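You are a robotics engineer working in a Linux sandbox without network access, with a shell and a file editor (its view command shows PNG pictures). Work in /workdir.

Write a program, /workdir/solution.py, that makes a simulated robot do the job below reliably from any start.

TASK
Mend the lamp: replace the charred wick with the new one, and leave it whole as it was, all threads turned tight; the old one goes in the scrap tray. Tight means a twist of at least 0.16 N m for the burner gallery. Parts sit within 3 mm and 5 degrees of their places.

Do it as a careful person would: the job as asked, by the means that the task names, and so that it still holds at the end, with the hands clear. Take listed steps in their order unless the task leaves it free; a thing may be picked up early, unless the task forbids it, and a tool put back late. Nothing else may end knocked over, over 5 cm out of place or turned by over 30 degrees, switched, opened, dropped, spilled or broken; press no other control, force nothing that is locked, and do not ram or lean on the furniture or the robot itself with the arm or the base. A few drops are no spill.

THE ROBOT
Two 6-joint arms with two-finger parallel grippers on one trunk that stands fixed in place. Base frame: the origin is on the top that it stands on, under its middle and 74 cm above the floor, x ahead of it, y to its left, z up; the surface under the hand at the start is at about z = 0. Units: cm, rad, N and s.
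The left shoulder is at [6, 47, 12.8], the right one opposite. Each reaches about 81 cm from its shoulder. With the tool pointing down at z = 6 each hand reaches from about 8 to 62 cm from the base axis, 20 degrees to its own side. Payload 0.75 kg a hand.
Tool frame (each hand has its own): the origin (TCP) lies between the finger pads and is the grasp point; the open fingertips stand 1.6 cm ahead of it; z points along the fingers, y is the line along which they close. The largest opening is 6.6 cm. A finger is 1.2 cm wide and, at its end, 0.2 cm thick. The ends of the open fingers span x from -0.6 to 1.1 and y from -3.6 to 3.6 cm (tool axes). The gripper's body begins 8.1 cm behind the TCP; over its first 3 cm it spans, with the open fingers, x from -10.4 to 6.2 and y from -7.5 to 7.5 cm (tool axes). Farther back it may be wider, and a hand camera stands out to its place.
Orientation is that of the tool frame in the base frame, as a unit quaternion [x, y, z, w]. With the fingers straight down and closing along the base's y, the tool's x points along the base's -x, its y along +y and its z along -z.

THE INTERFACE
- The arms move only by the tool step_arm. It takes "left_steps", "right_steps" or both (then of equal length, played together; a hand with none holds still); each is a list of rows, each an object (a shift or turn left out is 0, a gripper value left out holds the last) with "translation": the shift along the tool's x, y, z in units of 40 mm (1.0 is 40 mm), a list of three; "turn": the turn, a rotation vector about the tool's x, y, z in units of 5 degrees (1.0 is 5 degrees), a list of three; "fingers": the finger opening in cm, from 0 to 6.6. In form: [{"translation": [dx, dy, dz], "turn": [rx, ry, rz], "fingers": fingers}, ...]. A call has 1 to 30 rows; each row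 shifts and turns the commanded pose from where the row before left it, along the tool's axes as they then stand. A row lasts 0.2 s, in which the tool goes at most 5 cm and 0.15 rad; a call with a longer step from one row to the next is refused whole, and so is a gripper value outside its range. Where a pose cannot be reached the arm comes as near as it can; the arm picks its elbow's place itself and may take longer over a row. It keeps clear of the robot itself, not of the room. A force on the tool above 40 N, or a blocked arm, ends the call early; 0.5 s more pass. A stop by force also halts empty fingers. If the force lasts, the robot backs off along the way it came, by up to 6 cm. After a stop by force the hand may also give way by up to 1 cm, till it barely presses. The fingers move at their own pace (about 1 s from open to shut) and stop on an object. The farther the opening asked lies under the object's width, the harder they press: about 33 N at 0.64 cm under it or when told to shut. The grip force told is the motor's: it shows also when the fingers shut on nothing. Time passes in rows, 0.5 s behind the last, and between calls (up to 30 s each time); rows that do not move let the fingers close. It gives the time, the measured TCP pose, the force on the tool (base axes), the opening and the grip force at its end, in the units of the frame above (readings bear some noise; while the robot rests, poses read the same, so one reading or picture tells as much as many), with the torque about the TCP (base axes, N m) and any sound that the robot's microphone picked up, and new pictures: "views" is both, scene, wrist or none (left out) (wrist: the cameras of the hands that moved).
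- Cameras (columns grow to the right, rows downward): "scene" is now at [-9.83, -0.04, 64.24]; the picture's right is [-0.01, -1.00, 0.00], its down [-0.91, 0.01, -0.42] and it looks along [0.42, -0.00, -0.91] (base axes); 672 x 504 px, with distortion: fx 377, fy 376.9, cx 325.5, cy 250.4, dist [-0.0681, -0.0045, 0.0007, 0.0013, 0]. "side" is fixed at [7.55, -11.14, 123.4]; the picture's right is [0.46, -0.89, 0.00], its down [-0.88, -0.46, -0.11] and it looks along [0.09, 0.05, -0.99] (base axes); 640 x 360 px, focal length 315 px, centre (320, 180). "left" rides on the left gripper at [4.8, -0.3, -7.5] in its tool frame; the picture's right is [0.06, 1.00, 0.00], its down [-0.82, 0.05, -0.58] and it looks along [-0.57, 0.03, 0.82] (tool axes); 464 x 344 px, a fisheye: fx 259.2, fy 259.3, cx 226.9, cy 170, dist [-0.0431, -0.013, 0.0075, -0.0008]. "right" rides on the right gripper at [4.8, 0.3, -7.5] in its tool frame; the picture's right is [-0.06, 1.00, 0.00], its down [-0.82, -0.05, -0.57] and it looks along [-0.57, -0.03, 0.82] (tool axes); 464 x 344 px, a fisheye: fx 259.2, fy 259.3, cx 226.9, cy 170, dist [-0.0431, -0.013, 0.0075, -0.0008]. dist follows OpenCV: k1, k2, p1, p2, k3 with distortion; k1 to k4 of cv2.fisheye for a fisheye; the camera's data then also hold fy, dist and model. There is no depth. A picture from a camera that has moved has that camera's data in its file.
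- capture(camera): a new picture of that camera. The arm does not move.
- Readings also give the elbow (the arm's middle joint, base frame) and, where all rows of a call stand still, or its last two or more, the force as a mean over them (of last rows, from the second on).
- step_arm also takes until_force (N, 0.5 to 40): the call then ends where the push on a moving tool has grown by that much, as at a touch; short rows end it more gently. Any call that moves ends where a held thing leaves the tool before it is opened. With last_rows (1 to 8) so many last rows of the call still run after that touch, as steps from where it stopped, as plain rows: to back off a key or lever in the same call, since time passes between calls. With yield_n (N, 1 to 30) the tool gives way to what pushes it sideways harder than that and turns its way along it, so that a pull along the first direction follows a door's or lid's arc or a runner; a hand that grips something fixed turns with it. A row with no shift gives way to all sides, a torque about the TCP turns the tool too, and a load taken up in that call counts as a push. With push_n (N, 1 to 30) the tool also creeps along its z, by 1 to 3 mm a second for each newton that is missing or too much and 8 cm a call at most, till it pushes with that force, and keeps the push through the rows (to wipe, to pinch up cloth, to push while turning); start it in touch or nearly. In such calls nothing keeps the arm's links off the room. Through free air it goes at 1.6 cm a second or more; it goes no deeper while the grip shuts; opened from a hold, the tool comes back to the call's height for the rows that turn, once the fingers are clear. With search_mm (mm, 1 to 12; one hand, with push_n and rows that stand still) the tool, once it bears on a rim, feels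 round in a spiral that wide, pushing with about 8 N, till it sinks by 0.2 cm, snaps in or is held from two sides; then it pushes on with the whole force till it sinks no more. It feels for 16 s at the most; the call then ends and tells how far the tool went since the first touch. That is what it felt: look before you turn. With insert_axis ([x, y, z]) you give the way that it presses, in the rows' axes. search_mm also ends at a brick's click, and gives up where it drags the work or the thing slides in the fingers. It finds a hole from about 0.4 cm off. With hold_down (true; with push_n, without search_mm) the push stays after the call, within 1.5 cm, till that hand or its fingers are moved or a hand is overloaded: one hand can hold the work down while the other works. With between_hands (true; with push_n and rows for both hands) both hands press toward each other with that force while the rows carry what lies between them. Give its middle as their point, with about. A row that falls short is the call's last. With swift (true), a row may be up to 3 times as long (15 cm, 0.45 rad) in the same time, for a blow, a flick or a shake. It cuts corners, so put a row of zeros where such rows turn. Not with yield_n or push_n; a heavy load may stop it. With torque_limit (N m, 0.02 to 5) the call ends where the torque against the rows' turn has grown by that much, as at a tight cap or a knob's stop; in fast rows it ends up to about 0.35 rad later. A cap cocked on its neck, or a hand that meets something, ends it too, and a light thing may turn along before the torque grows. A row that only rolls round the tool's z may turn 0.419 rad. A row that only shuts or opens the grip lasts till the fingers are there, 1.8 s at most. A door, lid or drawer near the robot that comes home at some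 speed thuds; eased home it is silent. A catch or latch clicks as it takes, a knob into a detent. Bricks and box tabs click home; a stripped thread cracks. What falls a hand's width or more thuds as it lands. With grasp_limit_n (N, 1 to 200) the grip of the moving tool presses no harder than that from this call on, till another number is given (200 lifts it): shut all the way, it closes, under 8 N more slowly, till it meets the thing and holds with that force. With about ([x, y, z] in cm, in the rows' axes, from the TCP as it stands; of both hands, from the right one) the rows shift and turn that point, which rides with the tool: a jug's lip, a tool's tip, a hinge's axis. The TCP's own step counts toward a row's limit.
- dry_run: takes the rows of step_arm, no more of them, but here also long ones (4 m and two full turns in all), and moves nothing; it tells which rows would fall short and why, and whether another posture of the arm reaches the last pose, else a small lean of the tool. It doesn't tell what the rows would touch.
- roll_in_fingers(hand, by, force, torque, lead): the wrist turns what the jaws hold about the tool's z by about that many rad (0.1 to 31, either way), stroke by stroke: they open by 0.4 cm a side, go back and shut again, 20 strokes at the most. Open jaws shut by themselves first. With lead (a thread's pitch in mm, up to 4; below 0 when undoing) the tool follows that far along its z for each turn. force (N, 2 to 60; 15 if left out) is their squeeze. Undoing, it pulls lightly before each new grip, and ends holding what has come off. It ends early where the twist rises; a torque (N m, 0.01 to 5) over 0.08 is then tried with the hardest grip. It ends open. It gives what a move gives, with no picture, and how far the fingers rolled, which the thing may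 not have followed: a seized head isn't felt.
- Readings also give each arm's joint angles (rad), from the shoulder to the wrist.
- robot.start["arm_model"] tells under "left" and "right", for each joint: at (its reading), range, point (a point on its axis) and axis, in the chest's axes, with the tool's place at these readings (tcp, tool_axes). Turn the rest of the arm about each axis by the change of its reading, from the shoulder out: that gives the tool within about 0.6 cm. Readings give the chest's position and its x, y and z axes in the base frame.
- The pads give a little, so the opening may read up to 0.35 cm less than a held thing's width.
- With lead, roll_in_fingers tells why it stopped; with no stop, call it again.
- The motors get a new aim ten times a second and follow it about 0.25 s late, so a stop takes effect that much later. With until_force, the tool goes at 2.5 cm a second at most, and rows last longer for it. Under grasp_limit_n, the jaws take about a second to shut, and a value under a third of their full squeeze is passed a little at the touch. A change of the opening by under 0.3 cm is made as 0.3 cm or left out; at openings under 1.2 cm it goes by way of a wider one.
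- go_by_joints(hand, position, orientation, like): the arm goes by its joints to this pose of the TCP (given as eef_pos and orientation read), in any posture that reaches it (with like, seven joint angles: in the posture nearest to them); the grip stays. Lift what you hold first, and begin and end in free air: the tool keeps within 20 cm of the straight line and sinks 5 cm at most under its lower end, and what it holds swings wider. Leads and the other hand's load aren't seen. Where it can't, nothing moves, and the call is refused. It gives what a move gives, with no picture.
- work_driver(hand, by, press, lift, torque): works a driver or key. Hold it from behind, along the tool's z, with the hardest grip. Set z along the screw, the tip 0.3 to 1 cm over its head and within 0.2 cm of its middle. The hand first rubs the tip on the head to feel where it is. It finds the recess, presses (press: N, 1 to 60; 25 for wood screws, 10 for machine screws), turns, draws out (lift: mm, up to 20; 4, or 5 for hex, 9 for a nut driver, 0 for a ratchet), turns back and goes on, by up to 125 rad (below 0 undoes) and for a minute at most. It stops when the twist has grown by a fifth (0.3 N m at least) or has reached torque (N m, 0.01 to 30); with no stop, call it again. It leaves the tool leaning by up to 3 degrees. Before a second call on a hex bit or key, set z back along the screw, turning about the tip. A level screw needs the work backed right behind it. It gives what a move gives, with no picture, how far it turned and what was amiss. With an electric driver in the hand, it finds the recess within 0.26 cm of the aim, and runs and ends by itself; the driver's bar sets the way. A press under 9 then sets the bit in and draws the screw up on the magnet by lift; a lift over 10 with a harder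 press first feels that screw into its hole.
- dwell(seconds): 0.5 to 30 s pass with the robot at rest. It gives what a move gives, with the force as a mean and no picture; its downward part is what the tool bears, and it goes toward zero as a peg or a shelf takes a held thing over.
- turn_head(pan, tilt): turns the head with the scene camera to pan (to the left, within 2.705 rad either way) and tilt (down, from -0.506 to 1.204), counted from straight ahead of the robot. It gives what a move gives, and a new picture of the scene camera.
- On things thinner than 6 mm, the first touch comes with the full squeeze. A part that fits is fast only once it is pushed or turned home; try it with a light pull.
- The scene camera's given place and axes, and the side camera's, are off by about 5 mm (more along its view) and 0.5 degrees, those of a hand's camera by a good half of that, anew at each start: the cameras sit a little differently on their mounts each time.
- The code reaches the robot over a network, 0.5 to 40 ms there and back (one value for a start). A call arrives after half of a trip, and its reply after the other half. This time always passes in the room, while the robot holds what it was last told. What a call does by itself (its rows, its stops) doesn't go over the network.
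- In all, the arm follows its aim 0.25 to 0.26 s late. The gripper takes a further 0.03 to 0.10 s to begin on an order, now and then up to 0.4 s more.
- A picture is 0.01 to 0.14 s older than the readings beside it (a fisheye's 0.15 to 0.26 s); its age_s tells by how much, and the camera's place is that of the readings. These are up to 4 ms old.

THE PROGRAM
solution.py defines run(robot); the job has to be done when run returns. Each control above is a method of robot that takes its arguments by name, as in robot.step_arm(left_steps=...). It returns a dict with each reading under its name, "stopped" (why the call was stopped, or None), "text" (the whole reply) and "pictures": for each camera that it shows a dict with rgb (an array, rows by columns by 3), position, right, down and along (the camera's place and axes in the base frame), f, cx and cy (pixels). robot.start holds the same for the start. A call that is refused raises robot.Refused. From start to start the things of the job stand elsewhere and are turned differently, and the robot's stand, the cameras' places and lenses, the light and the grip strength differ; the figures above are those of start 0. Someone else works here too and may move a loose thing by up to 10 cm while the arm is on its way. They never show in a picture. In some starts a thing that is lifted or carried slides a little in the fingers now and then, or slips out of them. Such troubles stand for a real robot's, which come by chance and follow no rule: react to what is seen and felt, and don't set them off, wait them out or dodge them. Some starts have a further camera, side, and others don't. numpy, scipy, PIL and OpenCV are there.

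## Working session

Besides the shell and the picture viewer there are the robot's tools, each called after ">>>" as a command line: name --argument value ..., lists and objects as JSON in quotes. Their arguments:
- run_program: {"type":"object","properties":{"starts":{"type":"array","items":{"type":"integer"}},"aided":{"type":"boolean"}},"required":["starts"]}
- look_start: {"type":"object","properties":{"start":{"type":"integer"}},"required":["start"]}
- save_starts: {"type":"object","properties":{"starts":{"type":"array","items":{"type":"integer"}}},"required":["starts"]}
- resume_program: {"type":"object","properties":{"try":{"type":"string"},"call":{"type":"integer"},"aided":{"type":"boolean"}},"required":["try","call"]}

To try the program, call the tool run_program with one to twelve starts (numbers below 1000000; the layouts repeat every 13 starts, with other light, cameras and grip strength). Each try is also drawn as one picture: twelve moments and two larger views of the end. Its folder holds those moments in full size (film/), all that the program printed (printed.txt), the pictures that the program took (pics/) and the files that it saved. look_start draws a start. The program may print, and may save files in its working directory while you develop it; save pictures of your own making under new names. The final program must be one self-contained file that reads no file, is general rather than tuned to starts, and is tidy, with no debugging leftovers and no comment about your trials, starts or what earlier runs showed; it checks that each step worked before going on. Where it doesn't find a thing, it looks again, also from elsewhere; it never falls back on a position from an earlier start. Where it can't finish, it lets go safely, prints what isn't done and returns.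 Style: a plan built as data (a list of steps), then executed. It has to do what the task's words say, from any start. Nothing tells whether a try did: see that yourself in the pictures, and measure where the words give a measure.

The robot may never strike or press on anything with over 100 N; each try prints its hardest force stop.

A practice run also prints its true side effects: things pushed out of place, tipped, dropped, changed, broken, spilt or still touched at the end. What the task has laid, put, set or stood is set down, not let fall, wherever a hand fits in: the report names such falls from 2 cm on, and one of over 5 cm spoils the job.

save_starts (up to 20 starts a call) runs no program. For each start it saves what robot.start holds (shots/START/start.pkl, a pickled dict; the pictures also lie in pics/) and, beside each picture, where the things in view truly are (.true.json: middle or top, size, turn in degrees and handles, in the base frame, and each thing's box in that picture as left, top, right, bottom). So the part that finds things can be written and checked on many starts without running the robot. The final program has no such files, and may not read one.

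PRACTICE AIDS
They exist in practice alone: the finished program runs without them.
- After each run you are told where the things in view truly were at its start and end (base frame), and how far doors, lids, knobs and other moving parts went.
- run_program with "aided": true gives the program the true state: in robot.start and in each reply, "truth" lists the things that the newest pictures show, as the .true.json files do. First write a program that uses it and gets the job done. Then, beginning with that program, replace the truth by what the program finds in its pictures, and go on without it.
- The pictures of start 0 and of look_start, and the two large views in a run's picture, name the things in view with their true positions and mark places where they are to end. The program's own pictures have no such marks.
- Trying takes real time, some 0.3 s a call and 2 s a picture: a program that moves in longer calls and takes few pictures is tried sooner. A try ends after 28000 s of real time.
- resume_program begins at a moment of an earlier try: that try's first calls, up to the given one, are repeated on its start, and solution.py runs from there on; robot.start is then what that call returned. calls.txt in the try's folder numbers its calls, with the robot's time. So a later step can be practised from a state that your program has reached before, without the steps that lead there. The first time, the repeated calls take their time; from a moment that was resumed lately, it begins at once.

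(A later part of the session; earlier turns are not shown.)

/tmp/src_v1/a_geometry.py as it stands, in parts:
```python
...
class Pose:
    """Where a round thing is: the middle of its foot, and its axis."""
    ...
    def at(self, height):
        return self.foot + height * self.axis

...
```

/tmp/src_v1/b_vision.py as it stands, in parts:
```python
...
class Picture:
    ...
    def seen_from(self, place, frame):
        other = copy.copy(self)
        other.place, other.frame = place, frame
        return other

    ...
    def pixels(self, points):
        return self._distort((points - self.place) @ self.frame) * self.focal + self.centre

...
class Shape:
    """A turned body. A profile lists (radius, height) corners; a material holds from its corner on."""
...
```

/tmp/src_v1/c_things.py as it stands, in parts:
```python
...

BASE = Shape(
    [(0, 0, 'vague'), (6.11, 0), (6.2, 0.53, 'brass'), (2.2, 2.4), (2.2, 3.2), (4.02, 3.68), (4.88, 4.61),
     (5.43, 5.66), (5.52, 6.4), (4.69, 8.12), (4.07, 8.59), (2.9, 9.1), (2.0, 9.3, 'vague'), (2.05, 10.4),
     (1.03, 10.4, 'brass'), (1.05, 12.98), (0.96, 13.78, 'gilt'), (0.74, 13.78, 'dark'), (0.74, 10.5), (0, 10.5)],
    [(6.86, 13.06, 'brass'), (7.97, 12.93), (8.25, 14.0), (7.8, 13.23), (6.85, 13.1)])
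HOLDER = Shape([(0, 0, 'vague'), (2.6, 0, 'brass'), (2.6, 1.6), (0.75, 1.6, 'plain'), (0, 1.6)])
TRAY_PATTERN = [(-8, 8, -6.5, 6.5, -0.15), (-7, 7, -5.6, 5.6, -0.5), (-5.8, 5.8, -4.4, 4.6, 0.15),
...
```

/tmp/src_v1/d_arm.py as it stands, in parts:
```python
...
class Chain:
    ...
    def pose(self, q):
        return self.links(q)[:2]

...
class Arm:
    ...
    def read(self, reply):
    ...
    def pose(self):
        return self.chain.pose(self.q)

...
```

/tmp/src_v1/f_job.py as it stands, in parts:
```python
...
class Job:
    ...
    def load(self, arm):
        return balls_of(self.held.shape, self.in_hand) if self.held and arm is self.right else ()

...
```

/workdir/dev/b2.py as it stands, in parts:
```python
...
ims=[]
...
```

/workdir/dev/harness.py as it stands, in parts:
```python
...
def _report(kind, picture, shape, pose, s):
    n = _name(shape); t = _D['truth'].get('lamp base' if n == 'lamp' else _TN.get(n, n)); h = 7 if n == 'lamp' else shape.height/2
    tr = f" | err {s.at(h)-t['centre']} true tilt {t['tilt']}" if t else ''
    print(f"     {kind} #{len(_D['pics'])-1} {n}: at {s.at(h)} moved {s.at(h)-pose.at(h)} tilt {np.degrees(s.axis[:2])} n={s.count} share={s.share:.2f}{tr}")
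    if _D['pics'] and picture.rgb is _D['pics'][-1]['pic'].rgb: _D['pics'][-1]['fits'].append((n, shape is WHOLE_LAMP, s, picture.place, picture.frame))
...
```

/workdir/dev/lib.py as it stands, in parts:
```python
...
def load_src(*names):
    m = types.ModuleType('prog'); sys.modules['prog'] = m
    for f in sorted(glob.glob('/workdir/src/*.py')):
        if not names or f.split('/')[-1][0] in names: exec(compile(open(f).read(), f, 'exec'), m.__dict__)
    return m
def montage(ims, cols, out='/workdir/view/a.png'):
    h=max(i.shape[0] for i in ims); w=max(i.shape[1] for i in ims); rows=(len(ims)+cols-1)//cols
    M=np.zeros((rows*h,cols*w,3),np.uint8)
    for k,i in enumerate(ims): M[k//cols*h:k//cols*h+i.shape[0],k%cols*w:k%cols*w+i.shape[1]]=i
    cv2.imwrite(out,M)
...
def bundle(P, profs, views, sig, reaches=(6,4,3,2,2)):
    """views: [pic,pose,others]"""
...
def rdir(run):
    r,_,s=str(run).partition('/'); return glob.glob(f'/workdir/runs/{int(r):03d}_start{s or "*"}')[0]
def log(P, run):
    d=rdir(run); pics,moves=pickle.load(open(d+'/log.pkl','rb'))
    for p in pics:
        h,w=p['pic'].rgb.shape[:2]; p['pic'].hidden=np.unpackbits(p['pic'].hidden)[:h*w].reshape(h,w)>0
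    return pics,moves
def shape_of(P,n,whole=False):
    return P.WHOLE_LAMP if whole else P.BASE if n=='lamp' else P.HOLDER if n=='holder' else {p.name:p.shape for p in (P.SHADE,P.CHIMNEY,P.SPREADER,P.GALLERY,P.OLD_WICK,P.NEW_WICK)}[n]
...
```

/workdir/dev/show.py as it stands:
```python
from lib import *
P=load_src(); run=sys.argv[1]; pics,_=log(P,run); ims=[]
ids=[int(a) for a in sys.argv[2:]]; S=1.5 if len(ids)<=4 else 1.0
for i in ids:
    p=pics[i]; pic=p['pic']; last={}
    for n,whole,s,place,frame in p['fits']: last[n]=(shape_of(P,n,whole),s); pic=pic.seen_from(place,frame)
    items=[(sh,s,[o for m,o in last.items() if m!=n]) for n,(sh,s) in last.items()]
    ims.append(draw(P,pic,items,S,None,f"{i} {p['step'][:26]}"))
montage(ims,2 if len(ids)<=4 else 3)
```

View /workdir/view/a.png

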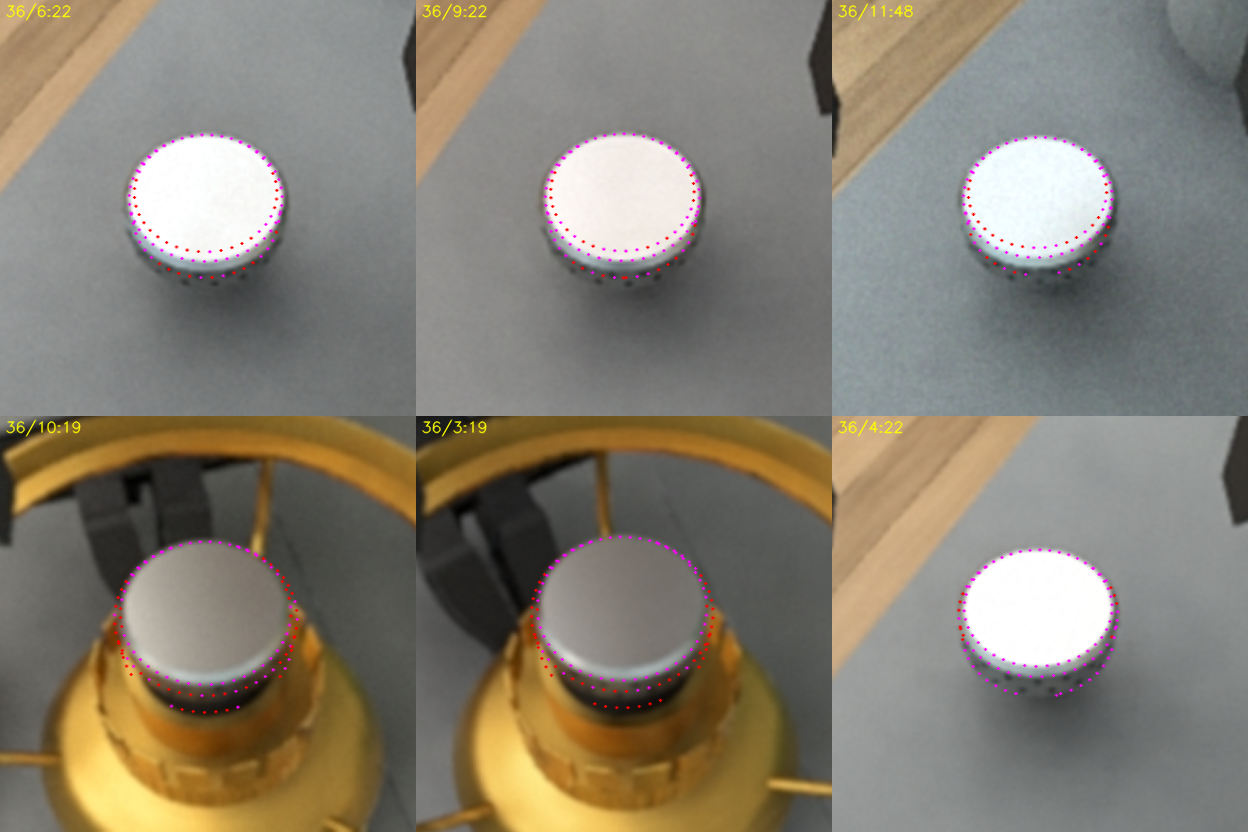

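```bash
cd /workdir/dev; cat > k5.py <<'E'
from lib import *
import re
P=load_src()
for s in range(1,13):
    run=f'36/{s}'; _,moves=log(P,run); out={}
    for m in moves:
        if m['side']=='right' and m['held']: out.setdefault(m['step'][-12:],[]).append(m['F'][2])
    T=[m['T'][2] for m in moves if m['step'].startswith('unscrew') and m['side']=='right' and not m['learn'] and m['n']>2]
    print(s,{k:round(min(v)) for k,v in out.items()}); print('    unscrew',np.array(T[:40:2]))
for s in (2,4,5,9,10,12):
    _,moves=log(P,f'36/{s}'); T=[m['T'][2] for m in moves if m['step'].startswith('screw') and m['side']=='right' and not m['learn']]
    print(s,len(T),np.array(T[::6]),np.array(T[-12:]))
E
python k5.py
```

```text
1 {'he shade off': -9, ' chimney off': -7, 'spreader out': -23}
    unscrew []
2 {'he shade off': -10, ' chimney off': -8, 'spreader out': -20, 'rner gallery': -7, 'allery aside': 1, 'e scrap tray': -6, 'the new wick': -5, 'r gallery on': -7, ' spreader in': -6, 'e chimney on': -8, 'the shade on': -10}
    unscrew [-0.16 -0.16 -0.14 -0.12 -0.21 -0.17 -0.14 -0.15 -0.13 -0.17 -0.16 -0.14 -0.15 -0.19 -0.16 -0.15 -0.14 -0.21 -0.11 -0.09]
3 {'he shade off': -10, ' chimney off': -8, 'spreader out': -16, 'rner gallery': -6, 'allery aside': -2, 'e scrap tray': -6, 'the new wick': -7, 'r gallery on': -7}
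    unscrew [-0.17 -0.2  -0.18 -0.12 -0.16 -0.21 -0.14 -0.17 -0.19 -0.12 -0.15 -0.17 -0.17 -0.15 -0.12 -0.15 -0.19 -0.14 -0.12 -0.12]
4 {'he shade off': -11, ' chimney off': -10, 'spreader out': -21, 'rner gallery': -7, 'allery aside': -1, 'e scrap tray': -6, 'the new wick': -6, 'r gallery on': -6, ' spreader in': -6, 'e chimney on': -10, 'the shade on': -11}
    unscrew [-0.14 -0.17 -0.17 -0.16 -0.2  -0.14 -0.17 -0.16 -0.13 -0.13 -0.13 -0.17 -0.16 -0.15 -0.19 -0.18 -0.17 -0.22 -0.12 -0.15]
5 {'he shade off': -11, ' chimney off': -8, 'spreader out': -11, 'rner gallery': -6, 'allery aside': -1, 'e scrap tray': -5, 'the new wick': -7, 'r gallery on': -7, ' spreader in': -7, 'e chimney on': -10, 'the shade on': -7}
    unscrew [-0.13 -0.15 -0.16 -0.19 -0.14 -0.14 -0.17 -0.13 -0.13 -0.11 -0.14 -0.13 -0.12 -0.04 -0.12 -0.16 -0.09 -0.09 -0.09 -0.1 ]
6 {'he shade off': -10, ' chimney off': -7, 'spreader out': -12, 'rner gallery': -6, 'allery aside': 0, 'e scrap tray': -6, 'the new wick': -6, 'r gallery on': -6, ' spreader in': -6}
    unscrew [-0.14 -0.17 -0.12 -0.14 -0.18 -0.17 -0.18 -0.18 -0.14 -0.17 -0.14 -0.16 -0.19 -0.13 -0.17 -0.2  -0.14 -0.15 -0.17 -0.1 ]
7 {'he shade off': -10, ' chimney off': -7, 'spreader out': -23}
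    unscrew []
8 {'he shade off': -8, ' chimney off': -9, 'spreader out': -19, 'rner gallery': -6, 'allery aside': -1}
    unscrew [-0.16 -0.17 -0.19 -0.15 -0.1  -0.12 -0.12 -0.13 -0.09 -0.1  -0.17 -0.14 -0.16 -0.15 -0.13 -0.16 -0.15 -0.12 -0.13 -0.1 ]
9 {'he shade off': -11, ' chimney off': -8, 'spreader out': -15, 'rner gallery': -6, 'allery aside': -3, 'e scrap tray': -6, 'the new wick': -6, 'r gallery on': -6, ' spreader in': -5, 'e chimney on': -8, 'the shade on': -9}
    unscrew [-0.18 -0.17 -0.14 -0.14 -0.18 -0.17 -0.16 -0.2  -0.17 -0.13 -0.1  -0.18 -0.16 -0.13 -0.19 -0.17 -0.22 -0.18 -0.14 -0.09]
10 {'he shade off': -10, ' chimney off': -8, 'spreader out': -22, 'rner gallery': -7, 'allery aside': -2, 'e scrap tray': -6, 'the new wick': -7, 'r gallery on': -7, ' spreader in': -6, 'e chimney on': -7, 'the shade on': -11}
    unscrew [-0.14 -0.13 -0.17 -0.13 -0.13 -0.17 -0.11 -0.17 -0.11 -0.14 -0.13 -0.15 -0.13 -0.16 -0.14 -0.17 -0.12 -0.16 -0.1  -0.12]
11 {'he shade off': -9, ' chimney off': -8, 'spreader out': -12, 'rner gallery': -7, 'allery aside': -1, 'e scrap tray': -6, 'the new wick': -6, 'r gallery on': -6, ' spreader in': -6}
    unscrew [-0.11 -0.19 -0.17 -0.09 -0.16 -0.11 -0.16 -0.21 -0.04 -0.1  -0.09 -0.13 -0.19 -0.13 -0.13 -0.11 -0.14 -0.2  -0.06 -0.15]
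12 {'he shade off': -11, ' chimney off': -9, 'spreader out': -17, 'rner gallery': -6, 'allery aside': -1, 'e scrap tray': -7, 'the new wick': -6, 'r gallery on': -7, ' spreader in': -6, 'e chimney on': -9, 'the shade on': -11}
    unscrew [-0.1  -0.15 -0.13 -0.15 -0.17 -0.13 -0.14 -0.13 -0.19 -0.13 -0.15 -0.17 -0.17 -0.15 -0.12 -0.12 -0.18 -0.17 -0.1  -0.13]
2 116 [ 0.15  0.19  0.1   0.15  0.13 -0.15  0.17  0.13  0.16  0.14  0.19  0.23  0.02  0.07  0.19  0.18  0.08  0.13  0.21  0.82] [0.16 0.16 0.12 0.17 0.21 0.29 0.31 0.34 0.38 0.37 0.82 0.24]
4 117 [ 0.11  0.16  0.17  0.19  0.14 -0.02  0.18  0.16  0.14  0.19  0.21  0.15  0.15  0.18  0.18  0.19  0.19  0.14  0.18  0.45] [0.15 0.19 0.17 0.18 0.22 0.37 0.37 0.44 0.45 0.45 0.47 0.05]
5 118 [ 0.07  0.13  0.12  0.13  0.15 -0.04  0.1   0.15  0.13  0.08  0.13  0.19  0.09  0.11  0.12  0.15  0.15  0.15  0.1   0.4 ] [ 0.16  0.11  0.1   0.13  0.19  0.32  0.31  0.38  0.4   0.39  0.52 -0.02]
9 116 [0.19 0.19 0.15 0.17 0.18 0.   0.17 0.19 0.19 0.18 0.2  0.14 0.16 0.16 0.15 0.19 0.16 0.19 0.2  0.82] [0.14 0.17 0.18 0.17 0.2  0.33 0.42 0.44 0.42 0.45 0.82 0.05]
10 117 [0.15 0.13 0.19 0.15 0.18 0.   0.1  0.13 0.16 0.16 0.15 0.15 0.14 0.09 0.11 0.17 0.13 0.13 0.19 0.43] [0.18 0.12 0.13 0.19 0.34 0.37 0.36 0.41 0.43 0.43 0.63 0.01]
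12 114 [ 0.18  0.14  0.12  0.19  0.16 -0.12  0.19  0.13  0.15  0.09  0.12  0.2   0.16  0.14  0.15  0.15  0.17  0.12  0.2 ] [0.12 0.12 0.16 0.16 0.16 0.16 0.2  0.35 0.35 0.4  0.46 0.03]
```

```bash
cd /workdir; ls runs/036_start2 runs/036_start2/film; sed -n 1,40p dev/hand.py | cut -c1-200
```

```text
runs/036_start2:
calls.txt
film
film.png
log.pkl
pics
printed.txt
solution.py
state_0.pkl
state_1.pkl
state_10.pkl
state_11.pkl
state_12.pkl
state_13.pkl
state_14.pkl
state_15.pkl
state_16.pkl
state_17.pkl
state_2.pkl
state_3.pkl
state_4.pkl
state_5.pkl
state_6.pkl
state_7.pkl
state_8.pkl
state_9.pkl

runs/036_start2/film:
00_0s.png
01_49s.png
02_90s.png
03_148s.png
04_213s.png
05_342s.png
06_472s.png
07_694s.png
08_811s.png
09_1001s.png
10_1175s.png
11_1372s.png
from fit import *
PLAY = np.array([5, 7.5, 8.5, 2.7, 2.7, 5])*1e-3
UP = np.array([0, 0, 1.0])

class Hand:
    def __init__(self, robot, name):
        self.robot, self.name = robot, name
        self.kin = Kin(robot.start, name)
        self.shoulder = self.kin.pt[1]
        self.offset = np.zeros(9); self.play = np.zeros(6); self.views = []
        self.mount = (np.array(MOUNT[name][0]), Rot.from_quat(MOUNT[name][1]).as_matrix())
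        self.take(robot.start)
    def take(self, r):
        self.r = r; self.q = joints(r, self.name); self.width = r[self.name+'_gripper_width']
        return r
    def pose(self):
        return self.kin.fk(self.q+self.offset[:6])
    def step(self, rows, **kw):
        return self.take(self.robot.step_arm(**{self.name+'_steps': rows}, **kw))
    def heading(self, p):
        return np.degrees(np.arctan2(p[1]-self.shoulder[1], p[0]-self.shoulder[0]))
    def follow(self, Q, hold=1, **kw):
        q0 = self.q; cmd = q0+self.play; last = self.kin.fk(cmd); rows = []; prev = q0; play = self.play.copy()
        for q in Q:
            d = q-prev; s = np.where(np.abs(d) > 0.0009, np.sign(d), 0); prev = np.where(s != 0, q, prev)
            play = np.where(s != 0, s*np.maximum(s*play, 0.85*PLAY), play*(0.7 if len(Q) == 1 else 1))
            nxt = self.kin.fk(prev+play); rows.append(row_of(*last, *nxt)); last = nxt
        rows += [{}]*hold
        for i in range(0, len(rows), 30):
            r = self.step(rows[i:i+30], **kw)
            if r['stopped']: self.play = np.zeros(6); return r
        moved = (self.q-q0)*np.sign(play) > 0.0022
        self.play = np.where(moved | (len(Q) > 3), np.clip(play*1.2, -PLAY, PLAY), np.clip(prev+play-self.q, -2.5*PLAY, 2.5*PLAY))
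        return r
    def line(self, p, R, step):
        p0, R0 = self.pose(); rv = Rot.from_matrix(R0.T @ R).as_rotvec()
        n = max(1, int(np.ceil(max(np.linalg.norm(p-p0)/step, np.linalg.norm(rv)/min(0.1, step*0.06)))))
        q = self.q+self.offset[:6]; Q = []
        for k in range(1, n+1):
            q, err = self.kin.ik(p0+(p-p0)*k/n, R0 @ Rot.from_rotvec(rv*k/n).as_matrix(), q)
```

View /workdir/runs/036_start2/film/07_694s.png

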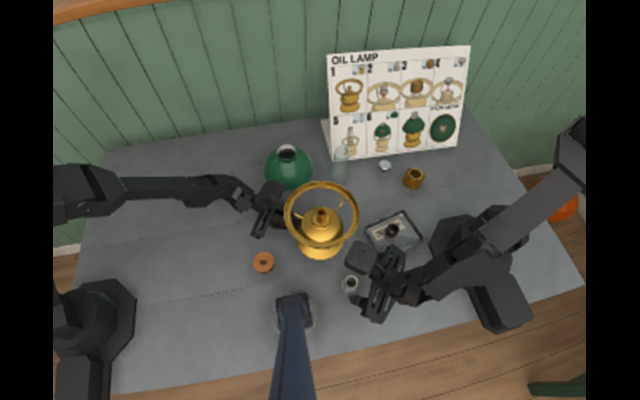

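```bash
cd /workdir/dev; python show.py 36/5 18 19 23 30; cp ../view/a.png ../view/b.png
```

```text
(no output)
```

View /workdir/view/b.png

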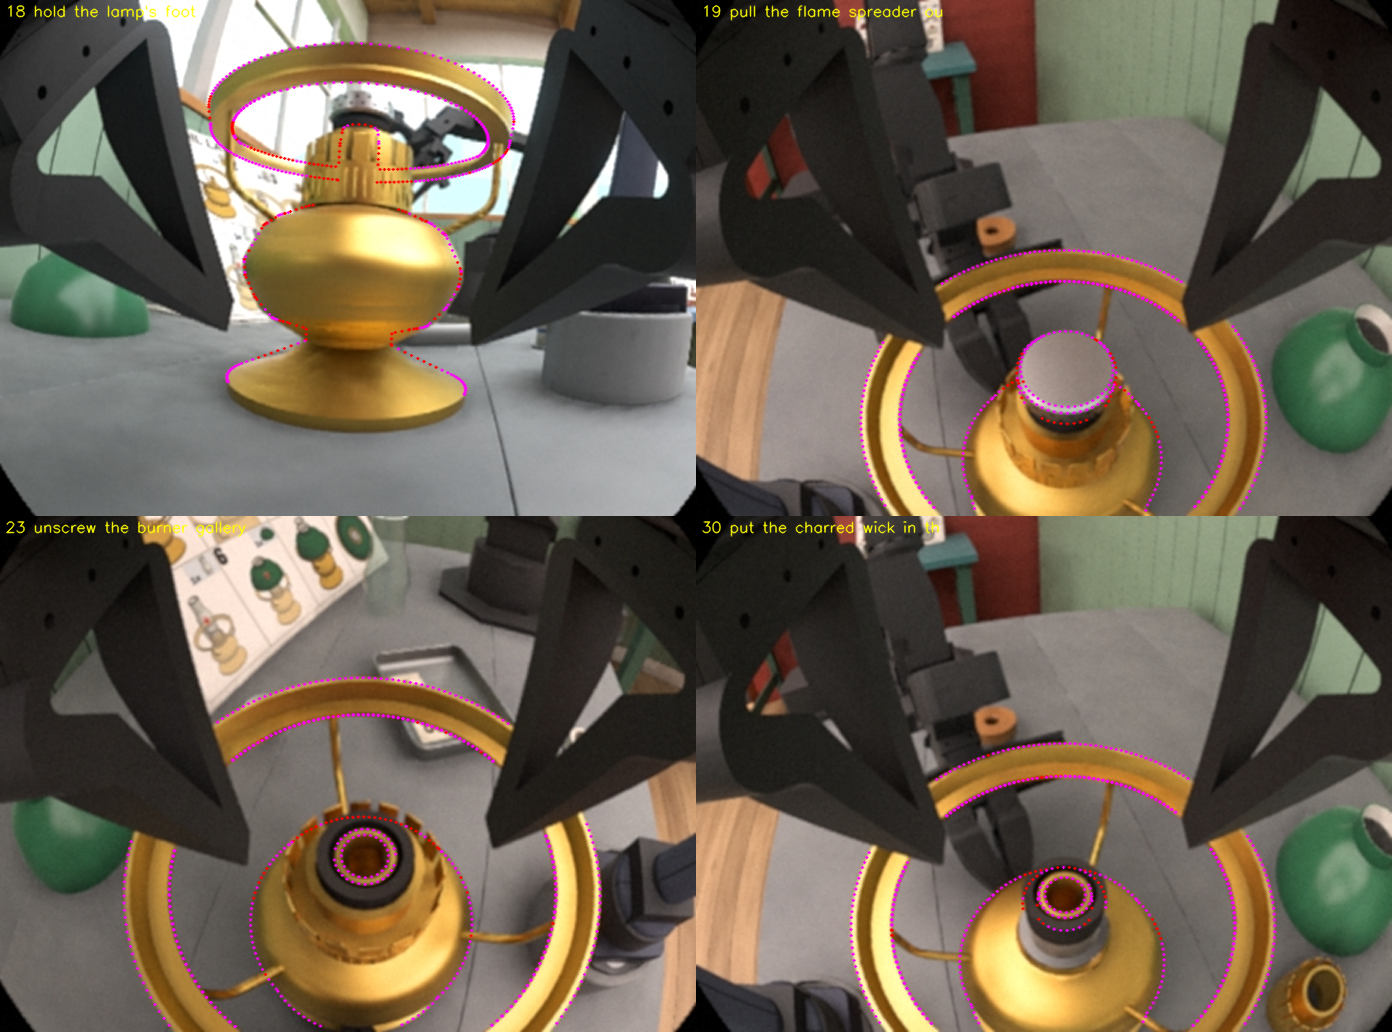

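```bash
cd /workdir/dev; cat > h1.py <<'E'
from lib import *
P=load_src(); ims=[]
for run,i in (('36/5',19),('36/5',30),('36/9',19),('36/12',19)):
    pics,moves=log(P,run); p=pics[i]; pic=p['pic']
    lq=[m for m in moves if m['side']=='left' and m['call']<p['call']][-1]['q']
    class U(pickle.Unpickler):
        def persistent_load(s,k): return k
    import io
    n,idx,blob=pickle.load(open(rdir(run)+'/state_6.pkl','rb')); job=U(io.BytesIO(blob)).load()
    tcp,tool=job.left.chain.pose(lq)
    lamp=[f for f in p['fits'] if f[0]=='lamp'][-1][2]; ll=[f for f in pics[18]['fits'] if f[0]=='lamp'][-1][2]
    tcp=tcp+lamp.at(3)-ll.at(3)
    S=2.5; im=cv2.resize(pic.rgb[...,::-1],None,fx=S,fy=S,interpolation=cv2.INTER_CUBIC); im=(255*(im/255.)**0.6).astype(np.uint8)
    def pt(x): return tuple(np.round((pic.pixels(tcp+tool@np.array(x,float))+.5)*S).astype(int))
    for z,c in ((-8.1,(0,0,255)),(-10,(0,255,0)),(-12,(255,0,0))):
        for y in (-2.5,2.5):
            for x in range(-10,-2,1): cv2.circle(im,pt((x-.4,y,z)),2,c,-1)
        for y in np.arange(-2.5,2.6,.5): cv2.circle(im,pt((-10.4,y,z)),2,c,-1)
    for m in (1,-1): cv2.circle(im,pt((.886,0,1.7)),3,(0,255,255),-1)
    ims.append(im[::-1,::-1][:520,100:760].copy())
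montage(ims,2)
E
python h1.py
```

```text
(no output)
```

View /workdir/view/a.png

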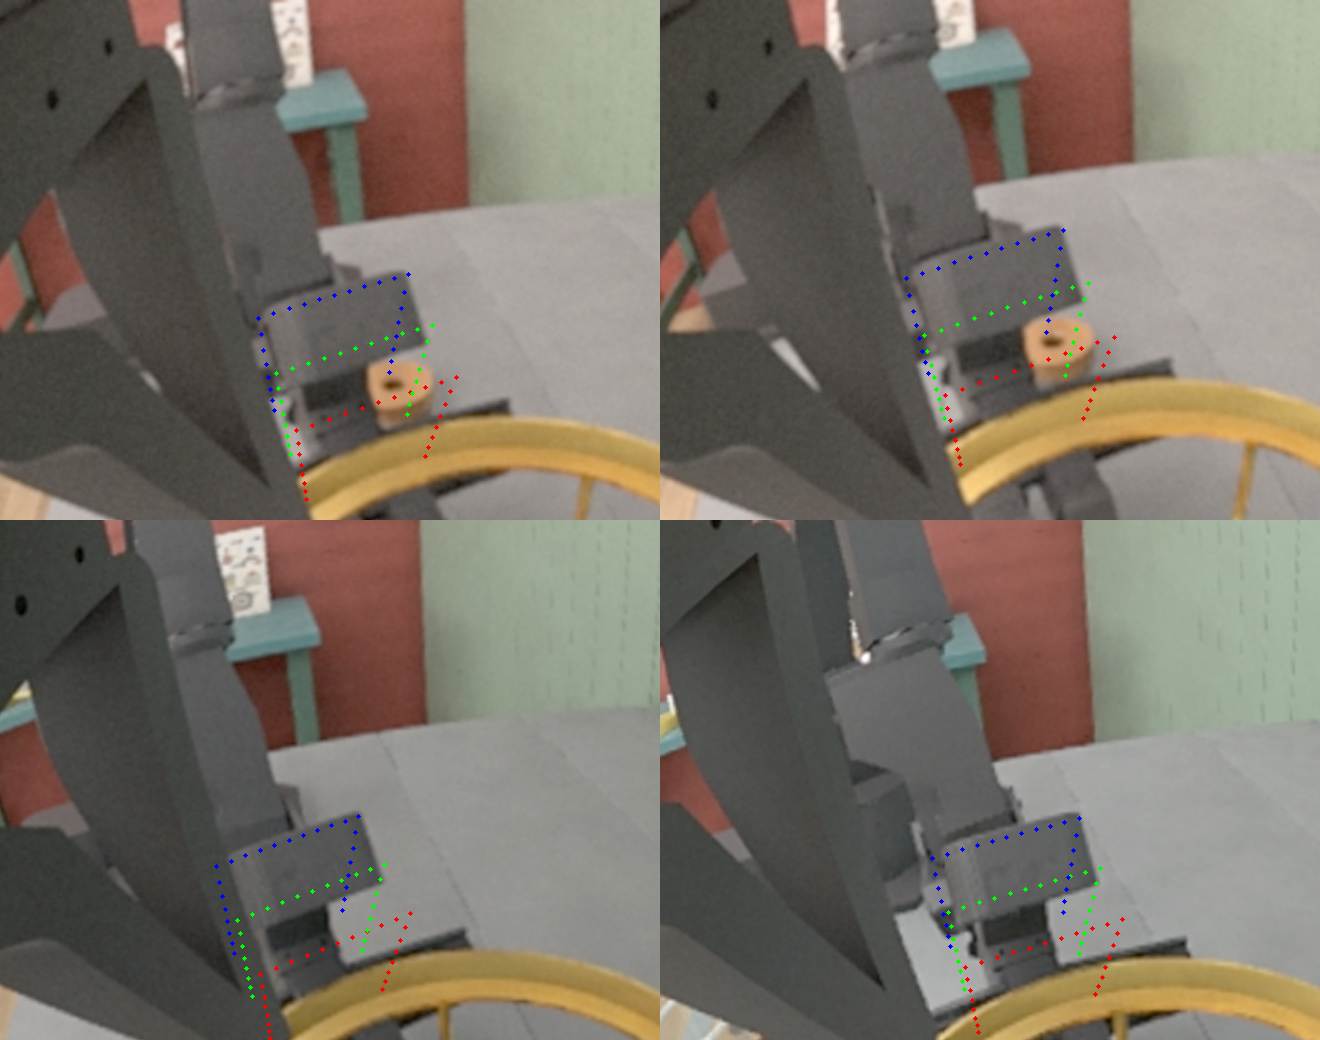

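```bash
cd /workdir/dev; cat > ba2.py <<'E'
from lib import *
P=load_src(); name=sys.argv[1]
views=[]
parts={p.name:p for p in (P.SHADE,P.CHIMNEY,P.SPREADER,P.GALLERY,P.OLD_WICK,P.NEW_WICK)}
import random; random.seed(1)
for s in range(1,13):
    pics,_=log(P,f'36/{s}'); mine=[]
    for p in pics:
        last={}
        for n,whole,f,place,frame in p['fits']: last[n]=(whole,f,p['pic'].seen_from(place,frame))
        if name not in last or last[name][0]: continue
        _,f,pic=last[name]
        if f.share<float(sys.argv[2]): continue
        others=[(shape_of(P,n,w),g) for n,(w,g,_) in last.items() if n!=name]
        if 'lamp' in last:
            L=last['lamp'][1]; others+=[(parts[m].shape,P.Pose(L.at(parts[m].home),L.axis)) for m in p['mounted'] if m not in last]
        if name=='lamp' and p['held'] and p['held'] not in last: continue
        v=[pic,f,others,dict(shift=1.0,tilt=3)]
        if p['side']=='left' and name=='lamp': views.append(v)
        else: mine.append(v)
    random.shuffle(mine); views+=mine[:int(sys.argv[3])]
print(len(views))
sh=shape_of(P,name)
anchors={'lamp':[(8.25,14.0)],'burner gallery':[(1.67,4.0)],'flame spreader':[(1.64,3.3)],'charred wick':[(1.5,3.6)],'new wick':[(1.5,3.6)],'shade':[(2.95,8.2),(7.5,0)],'chimney':[(2.06,13.5)]}[name]
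bundle(P,sh.profiles,views,lambda r,z:(0.01,0.002) if (r,z) in anchors else (0.15,0.15),reaches=(4,3,2,2))
E
time python ba2.py lamp 0.55 4
```

```text
58
4 share 0.912; 3 share 0.934; 2 share 0.939; 2 share 0.939; 
(0.00±0.00,0.00±0.00)  (6.07±0.08,0.01±0.15)  (6.21±0.01,0.45±0.02)  (2.30±0.09,1.98±0.04)  (2.40±0.04,2.66±0.03)  (4.01±0.03,3.59±0.02)  (4.89±0.02,4.47±0.02)  (5.51±0.02,5.66±0.02)  (5.52±0.01,6.36±0.02)  (4.80±0.01,7.96±0.02)  (4.20±0.04,8.45±0.02)  (2.84±0.14,8.93±0.06)  (2.00±0.15,9.30±0.15)  (2.05±0.15,10.40±0.15)  (0.99±0.14,10.40±0.15)  (0.84±0.02,12.95±0.13)  (0.97±0.00,13.77±0.01)  (0.76±0.00,13.74±0.01)  (0.74±0.15,10.50±0.15)  (0.00±0.00,10.50±0.00)
(6.87±0.01,13.03±0.01)  (7.98±0.01,12.98±0.01)  (8.24±0.01,14.00±0.00)  (7.80±0.15,13.23±0.15)  (6.87±0.01,13.04±0.01)
[[(0.0, 0.0, 'vague'), (6.07, 0.01), (6.21, 0.45, 'brass'), (2.3, 1.98), (2.4, 2.66), (4.01, 3.59), (4.89, 4.47), (5.51, 5.66), (5.52, 6.36), (4.8, 7.96), (4.2, 8.45), (2.84, 8.93), (2.0, 9.3, 'vague'), (2.05, 10.4), (0.99, 10.4, 'brass'), (0.84, 12.95), (0.97, 13.77, 'gilt'), (0.76, 13.74, 'dark'), (0.74, 10.5), (0.0, 10.5)], [(6.87, 13.03, 'brass'), (7.98, 12.98), (8.24, 14.0), (7.8, 13.23), (6.87, 13.04)]]
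real	0m11.150s
user	0m20.387s
sys	0m0.142s
```

```bash
cd /workdir/dev; python - <<'E'
s=open('/workdir/src/c_things.py').read()
a=s.index("BASE = Shape("); b=s.index("HOLDER =")
s=s[:a]+'''BASE = Shape(
    [(0, 0, 'vague'), (6.15, 0), (6.21, 0.45, 'brass'), (2.3, 1.98), (2.4, 2.66), (4.01, 3.59), (4.89, 4.47),
     (5.51, 5.66), (5.52, 6.36), (4.8, 7.96), (4.2, 8.45), (2.84, 8.95), (2.0, 9.2, 'vague'), (2.05, 10.4),
     (0.99, 10.4, 'brass'), (0.97, 13.77, 'gilt'), (0.76, 13.76, 'dark'), (0.76, 10.5), (0, 10.5)],
    [(6.87, 13.03, 'brass'), (7.98, 12.98), (8.24, 14.0), (7.8, 13.23), (6.87, 13.05)])
'''+s[b:]
open('/workdir/src/c_things.py','w').write(s)
E
python ba2.py lamp 0.55 5 | head -3; python ba2.py "burner gallery" 0.6 8;  python ba2.py "flame spreader" 0.8 8; python ba2.py "new wick" 0.6 8; python ba2.py "charred wick" 0.5 8;  python ba2.py shade 0.6 8; python ba2.py chimney 0.6 8
```

```text
68
4 share 0.944; 3 share 0.946; 2 share 0.945; 2 share 0.942; 
(0.00±0.00,0.00±0.00)  (6.06±0.07,0.02±0.15)  (6.18±0.03,0.53±0.05)  (2.95±0.05,1.71±0.05)  (2.22±0.02,2.62±0.05)  (4.07±0.04,3.70±0.05)  (4.82±0.03,4.46±0.05)  (5.50±0.03,5.74±0.04)  (5.49±0.03,6.41±0.04)  (4.83±0.03,7.90±0.04)  (4.22±0.04,8.46±0.04)  (2.84±0.14,8.95±0.06)  (2.00±0.15,9.20±0.15)  (2.05±0.15,10.40±0.15)  (0.76±0.05,10.42±0.13)  (0.96±0.01,13.77±0.05)  (0.75±0.00,13.75±0.05)  (0.73±0.06,10.52±0.14)  (0.00±0.00,10.50±0.00)
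70
4 share 0.841; 3 share 0.844; 2 share 0.842; 2 share 0.844; 
(2.10±0.15,0.00±0.15)  (2.67±0.02,-0.90±0.04)  (2.50±0.04,1.71±0.10)  (2.88±0.02,3.36±0.01)  (2.55±0.04,1.79±0.10)  (1.79±0.03,1.71±0.15)  (1.99±0.01,4.00±0.00)  (1.66±0.01,4.00±0.00)  (1.56±0.02,1.98±0.15)  (1.61±0.10,0.99±0.15)  (2.10±0.15,1.00±0.15)  (2.10±0.15,0.00±0.15)
[[(2.1, 0.0, 'vague'), (2.67, -0.9, 'brass'), (2.5, 1.71), (2.88, 3.36), (2.55, 1.79), (1.79, 1.71), (1.99, 4.0, 'gilt'), (1.66, 4.0, 'dark'), (1.56, 1.98, 'vague'), (1.61, 0.99), (2.1, 1.0), (2.1, 0.0)]]
58
4 share 0.923; 3 share 0.921; 2 share 0.923; 2 share 0.923; 
(0.00±0.00,0.00±0.00)  (0.70±0.04,0.03±0.12)  (0.70±0.15,2.20±0.15)  (1.78±0.01,2.24±0.01)  (1.76±0.01,3.07±0.01)  (1.64±0.01,3.30±0.00)  (0.00±0.00,3.30±0.00)
[[(0.0, 0.0, 'vague'), (0.7, 0.03), (0.7, 2.2), (1.78, 2.24, 'mirror'), (1.76, 3.07, 'bevel'), (1.64, 3.3, 'mirror'), (0.0, 3.3)]]
43
4 share 0.924; 3 share 0.925; 2 share 0.924; 2 share 0.921; 
(1.14±0.15,0.00±0.15)  (1.90±0.15,0.00±0.15)  (1.93±0.08,0.22±0.14)  (1.74±0.08,0.22±0.15)  (1.52±0.01,1.73±0.01)  (1.47±0.01,1.95±0.01)  (1.50±0.01,3.60±0.00)  (1.14±0.01,3.60±0.00)  (1.09±0.08,0.97±0.12)  (1.14±0.15,0.00±0.15)
[[(1.14, 0.0, 'vague'), (1.9, 0.0), (1.93, 0.22), (1.74, 0.22, 'plain'), (1.52, 1.73, 'blue'), (1.47, 1.95, 'plain'), (1.5, 3.6, 'white'), (1.14, 3.6, 'dark'), (1.09, 0.97, 'vague'), (1.14, 0.0)]]
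27
4 share 0.902; 3 share 0.915; 2 share 0.917; 2 share 0.918; 
(1.14±0.15,0.00±0.15)  (1.90±0.15,0.00±0.15)  (1.90±0.15,0.20±0.15)  (1.50±0.15,0.20±0.15)  (1.51±0.05,1.20±0.15)  (1.50±0.01,3.60±0.00)  (0.99±0.02,3.55±0.06)  (1.14±0.15,2.40±0.15)  (1.14±0.15,0.00±0.15)
[[(1.14, 0.0, 'vague'), (1.9, 0.0), (1.9, 0.2), (1.5, 0.2), (1.51, 1.2, 'dark'), (1.5, 3.6), (0.99, 3.55), (1.14, 2.4, 'vague'), (1.14, 0.0)]]
72
4 share 0.813; 3 share 0.881; 2 share 0.891; 2 share 0.893; 
(7.50±0.01,0.00±0.00)  (7.36±0.03,1.66±0.04)  (6.78±0.05,2.77±0.09)  (5.84±0.02,4.55±0.02)  (4.28±0.12,5.77±0.10)  (2.90±0.15,6.60±0.15)  (2.94±0.01,8.20±0.00)  (2.75±0.01,8.15±0.01)  (2.70±0.03,6.64±0.11)  (5.60±0.15,4.50±0.15)  (7.30±0.15,-0.00±0.15)
[[(7.5, 0.0, 'green'), (7.36, 1.66), (6.78, 2.77), (5.84, 4.55), (4.28, 5.77), (2.9, 6.6), (2.94, 8.2), (2.75, 8.15, 'white'), (2.7, 6.64, 'vague'), (5.6, 4.5), (7.3, -0.0)]]
72
4 share 0.861; 3 share 0.892; 2 share 0.894; 2 share 0.894; 
(2.52±0.03,-0.07±0.13)  (2.66±0.02,1.36±0.13)  (2.97±0.01,4.99±0.04)  (2.61±0.02,6.50±0.08)  (2.07±0.01,8.66±0.03)  (2.04±0.01,13.36±0.01)  (2.05±0.01,13.50±0.00)  (1.85±0.01,13.51±0.01)  (1.86±0.01,13.33±0.00)
[[(2.52, -0.07, 'mirror'), (2.66, 1.36), (2.97, 4.99), (2.61, 6.5), (2.07, 8.66), (2.04, 13.36, 'white'), (2.05, 13.5), (1.85, 13.51), (1.86, 13.33)]]
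```

```bash
cd /workdir/dev; for n in "burner gallery" "charred wick" "new wick"; do for s in 2 4 5 9; do grep "$n: at" /workdir/runs/036_start$s/printed.txt | sed "s/^ */$s /; s/$n: at//; s/moved.*\] tilt/tilt/" | cut -c1-150; done | awk '{$1=$1};1'; echo; done | sed 's/true tilt/tt/; s/share=//'
```

```text
2 sight1.0 #28 [17.63 -9.99 18.67] tilt [ 0.47 -0.03] n=239 0.89 | err [-0.27 -0.29 -0.23] tt 1
2 sight1.0 #29 [ 30.08 -40.65 5.82] tilt [-0.34 -0.94] n=220 0.74 | err [-0.22 -0.35 -0.38] tt 2
2 sight2.0 #30 [ 29.72 -40.72 1.42] tilt [0.43 0.15] n=180 0.88 | err [-0.28 -0.42 -0.58] tt 0
2 sight2.0 #38 [ 29.7 -40.74 1.42] tilt [0.71 0.5 ] n=189 0.90 | err [-0.3 -0.44 -0.58] tt 0
2 sight1.0 #39 [ 29.73 -40.77 4.16] tilt [0.65 0.35] n=234 0.78 | err [-0.27 -0.37 -0.44] tt 0
2 sight1.0 #40 [ 17.03 -10.01 17.28] tilt [-0.04 1.3 ] n=183 0.91 | err [-0.17 -0.21 -0.22] tt 1
2 sight1.0 #41 [17.68 -9.78 11.45] tilt [ 0.18 -0.08] n=132 0.90 | err [-0.12 -0.18 -0.35] tt 0
2 sight1.0 #46 [17.6 -9.73 10.83] tilt [-0.15 -0.04] n=100 0.83 | err [-0.2 -0.23 -0.37] tt 0
4 sight1.0 #27 [17.6 0.68 18.65] tilt [ 0.73 -0.8 ] n=197 0.85 | err [ 0. -0.12 -0.15] tt 1
4 sight1.0 #28 [35.7 -4.77 5.9 ] tilt [ 0.15 -0.71] n=201 0.76 | err [ 0. -0.07 -0.2 ] tt 1
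4 sight2.0 #29 [35.54 -4.95 1.63] tilt [0.19 0.07] n=171 0.88 | err [ 0.04 -0.05 -0.37] tt 0
4 sight2.0 #37 [35.48 -4.94 1.61] tilt [ 0.62 -0.06] n=171 0.89 | err [-0.02 -0.04 -0.39] tt 0
4 sight1.0 #38 [35.58 -4.89 4.21] tilt [-0.24 0.05] n=208 0.77 | err [ 0.08 0.01 -0.19] tt 0
4 sight1.0 #39 [17.5 0.54 17.54] tilt [0.1 0.79] n=180 0.88 | err [ 0.1 -0.06 -0.16] tt 1
4 sight1.0 #40 [17.72 0.67 11.55] tilt [ 0.56 -0.23] n=125 0.86 | err [ 0.02 0.07 -0.25] tt 0
4 sight1.0 #45 [17.81 0.56 10.96] tilt [-0.08 -0.31] n=93 0.82 | err [ 0.11 -0.04 -0.24] tt 0
5 sight1.0 #27 [16.15 2.82 18.4 ] tilt [ 0.93 -0.56] n=212 0.85 | err [ 0.05 -0.28 -0.1 ] tt 1
5 sight1.0 #28 [32.14 -6.15 5.51] tilt [ 0.1 -0.2] n=224 0.76 | err [ 0.04 -0.15 -0.19] tt 0
5 sight2.0 #29 [31.95 -6.12 1.63] tilt [ 0.31 -0.07] n=180 0.90 | err [ 0.15 -0.12 -0.37] tt 0
5 sight2.0 #38 [31.9 -6.17 1.62] tilt [0.99 0.71] n=180 0.90 | err [ 0.1 -0.17 -0.38] tt 0
5 sight1.0 #39 [31.99 -6.06 4.41] tilt [ 0.17 -0.25] n=216 0.75 | err [ 0.09 -0.16 -0.19] tt 0
5 sight1.0 #40 [16.15 2.99 17.7 ] tilt [-0.02 0.5 ] n=213 0.92 | err [ 0.15 -0.11 -0.1 ] tt 1
5 sight1.0 #41 [16.24 2.98 11.52] tilt [ 0.73 -0.44] n=118 0.91 | err [ 0.14 -0.12 -0.28] tt 0
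5 sight1.0 #46 [16.3 2.86 10.96] tilt [ 0.02 -0.06] n=101 0.88 | err [ 0.2 -0.14 -0.24] tt 0
9 sight1.0 #27 [18.76 -1.07 18.73] tilt [ 0.55 -0.32] n=214 0.83 | err [-0.04 -0.17 -0.27] tt 0
9 sight1.0 #28 [ 25.04 -29.31 5.86] tilt [-0.23 -1.21] n=212 0.73 | err [-0.16 -0.21 -0.14] tt 1
9 sight2.0 #29 [ 25.27 -29.48 1.76] tilt [ 0.31 -0.02] n=186 0.92 | err [-0.13 -0.18 -0.24] tt 0
9 sight2.0 #37 [ 25.23 -29.47 1.76] tilt [0.52 0.25] n=182 0.90 | err [-0.17 -0.17 -0.24] tt 0
9 sight1.0 #38 [ 25.24 -29.46 4.49] tilt [ 0.08 -0.26] n=229 0.76 | err [-0.16 -0.16 -0.11] tt 0
9 sight1.0 #39 [19.1 -0.67 17.13] tilt [-0.09 0.86] n=203 0.87 | err [-0. -0.07 -0.27] tt 1
9 sight1.0 #40 [18.75 -0.98 17.64] tilt [-0.02 -2.89] n=219 0.89 | err [ 0.05 -0.08 -0.26] tt 3
9 sight1.0 #41 [18.74 -0.97 11.39] tilt [0.44 0.03] n=130 0.87 | err [-0.06 -0.17 -0.41] tt 0
9 sight1.0 #46 [18.81 -0.95 10.76] tilt [ 0.42 -0.35] n=100 0.87 | err [ 0.01 -0.05 -0.44] tt 0

2 sight0.5 #31 [17.74 -9.03 10.8 ] tilt [0.39 0.28] n=20 0.74 | err [-0.16 0.57 -1.4 ] tt 0
2 sight1.0 #32 [17.74 -9.76 17.02] tilt [0. 2.05] n=27 1.00 | err [-0.16 -0.16 -0.18] tt 0
2 sight1.0 #33 [ 14.68 -27.88 5.92] tilt [0.48 0.71] n=28 1.00 | err [-0.32 -0.08 -0.08] tt 3
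4 sight0.5 #30 [17.67 0.54 12.24] tilt [0.57 1.22] n=36 0.90 | err [ 0.07 -0.06 0.04] tt 0
4 sight1.0 #31 [17.81 0.73 16.9 ] tilt [0.23 1.91] n=24 1.00 | err [ 0.11 0.13 -0.1 ] tt 0
4 sight1.0 #32 [ 22.28 -20.89 6.14] tilt [0.31 0.85] n=25 1.00 | err [ 0.08 0.11 -0.16] tt 1
5 sight0.5 #30 [16.09 2.59 12.05] tilt [ 0.06 -0.33] n=19 0.53 | err [ 0.09 -0.51 -0.15] tt 0
5 sight1.0 #31 [16.17 2.54 17.45] tilt [-0.3 -0.95] n=26 1.00 | err [ 0.07 -0.46 0.25] tt 0
5 sight1.0 #32 [ 14.56 -19.71 6.26] tilt [-0.61 -0.91] n=27 1.00 | err [-0.14 -0.41 0.16] tt 0
9 sight0.5 #30 [18.77 -0.94 12.08] tilt [0.58 1.14] n=31 0.74 | err [-0.03 -0.14 -0.12] tt 0
9 sight1.0 #31 [18.85 -0.97 16.95] tilt [0.39 0.42] n=26 1.00 | err [-0.05 -0.17 -0.05] tt 0
9 sight1.0 #32 [ 12.85 -22.63 5.82] tilt [-0.15 0.98] n=27 1.00 | err [-0.15 0.07 0.02] tt 1

2 sight42 #-1 [ 4.22 -13.32 1.8 ] tilt [0. 0.] n=29 0.88 | err [ 0.02 0.58 -0. ] tt 0
2 sight2.0 #34 [ 3.48 -14.05 2.07] tilt [0.2 0.04] n=115 0.93 | err [-0.72 -0.15 0.27] tt 0
2 sight1.0 #35 [ 3.62 -14.31 4.49] tilt [0.02 0.1 ] n=131 0.87 | err [-0.68 -0.21 0.19] tt 0
2 sight1.0 #36 [17.58 -9.71 17.35] tilt [ 0.41 -0.01] n=131 0.88 | err [-0.32 -0.41 0.05] tt 1
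2 sight1.0 #37 [ 17.55 -10.11 12.37] tilt [-0.44 0.17] n=111 0.94 | err [-0.35 -0.41 0.17] tt 0
4 sight42 #-1 [ 2.15 -14.82 1.83] tilt [0. 0.] n=32 0.91 | err [ 0.05 -0.42 0.03] tt 0
4 sight2.0 #33 [ 2.06 -14.58 2.04] tilt [0. 0.3] n=100 1.00 | err [-0.04 -0.18 0.24] tt 0
4 sight1.0 #34 [ 2.14 -14.57 4.46] tilt [ 0.29 -0.11] n=106 0.89 | err [-0.06 -0.07 0.16] tt 0
4 sight1.0 #35 [17.19 0.78 17.37] tilt [0.81 0.19] n=106 0.88 | err [-0.01 -0.22 0.07] tt 1
4 sight1.0 #36 [17.68 0.35 12.46] tilt [0.54 0.2 ] n=99 0.96 | err [-0.02 -0.25 0.26] tt 0
5 sight42 #-1 [ 0.94 -15.71 1.83] tilt [-0. 0.01] n=35 0.97 | err [ 0.14 -0.31 0.03] tt 0
5 sight2.0 #33 [ 0.87 -15.59 2.06] tilt [-0.02 0.38] n=101 0.94 | err [ 0.07 -0.19 0.26] tt 0
5 sight1.0 #34 [ 1. -15.6 4.59] tilt [-0.41 -0.04] n=113 0.90 | err [ 0.1 -0.1 0.19] tt 0
5 sight1.0 #35 [15.76 2.94 17.09] tilt [0.82 0.17] n=108 0.89 | err [ 0.16 -0.36 0.09] tt 0
5 sight1.0 #36 [16.23 2.75 17.45] tilt [0.51 6.98] n=123 0.90 | err [ 0.13 -0.35 0.15] tt 7
5 sight1.0 #37 [16.22 2.73 12.5 ] tilt [0.11 0.35] n=106 0.95 | err [ 0.12 -0.37 0.3 ] tt 0
9 sight42 #-1 [-0.17 -9.08 1.83] tilt [-0.01 0. ] n=30 1.00 | err [0.33 0.72 0.03] tt 0
9 sight2.0 #33 [-0.67 -9.9 1.88] tilt [-0.29 0.12] n=118 0.97 | err [-0.17 -0.1 0.08] tt 0
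9 sight1.0 #34 [ -0.58 -10. 4.34] tilt [0.05 0.45] n=141 0.95 | err [-0.18 -0.1 0.04] tt 0
9 sight1.0 #35 [18.4 -0.73 17.55] tilt [ 0.41 -0.51] n=135 0.91 | err [ 0. -0.23 0.05] tt 1
9 sight1.0 #36 [18.76 -1.15 12.35] tilt [-0.21 0.29] n=116 0.97 | err [-0.04 -0.35 0.15] tt 0
```

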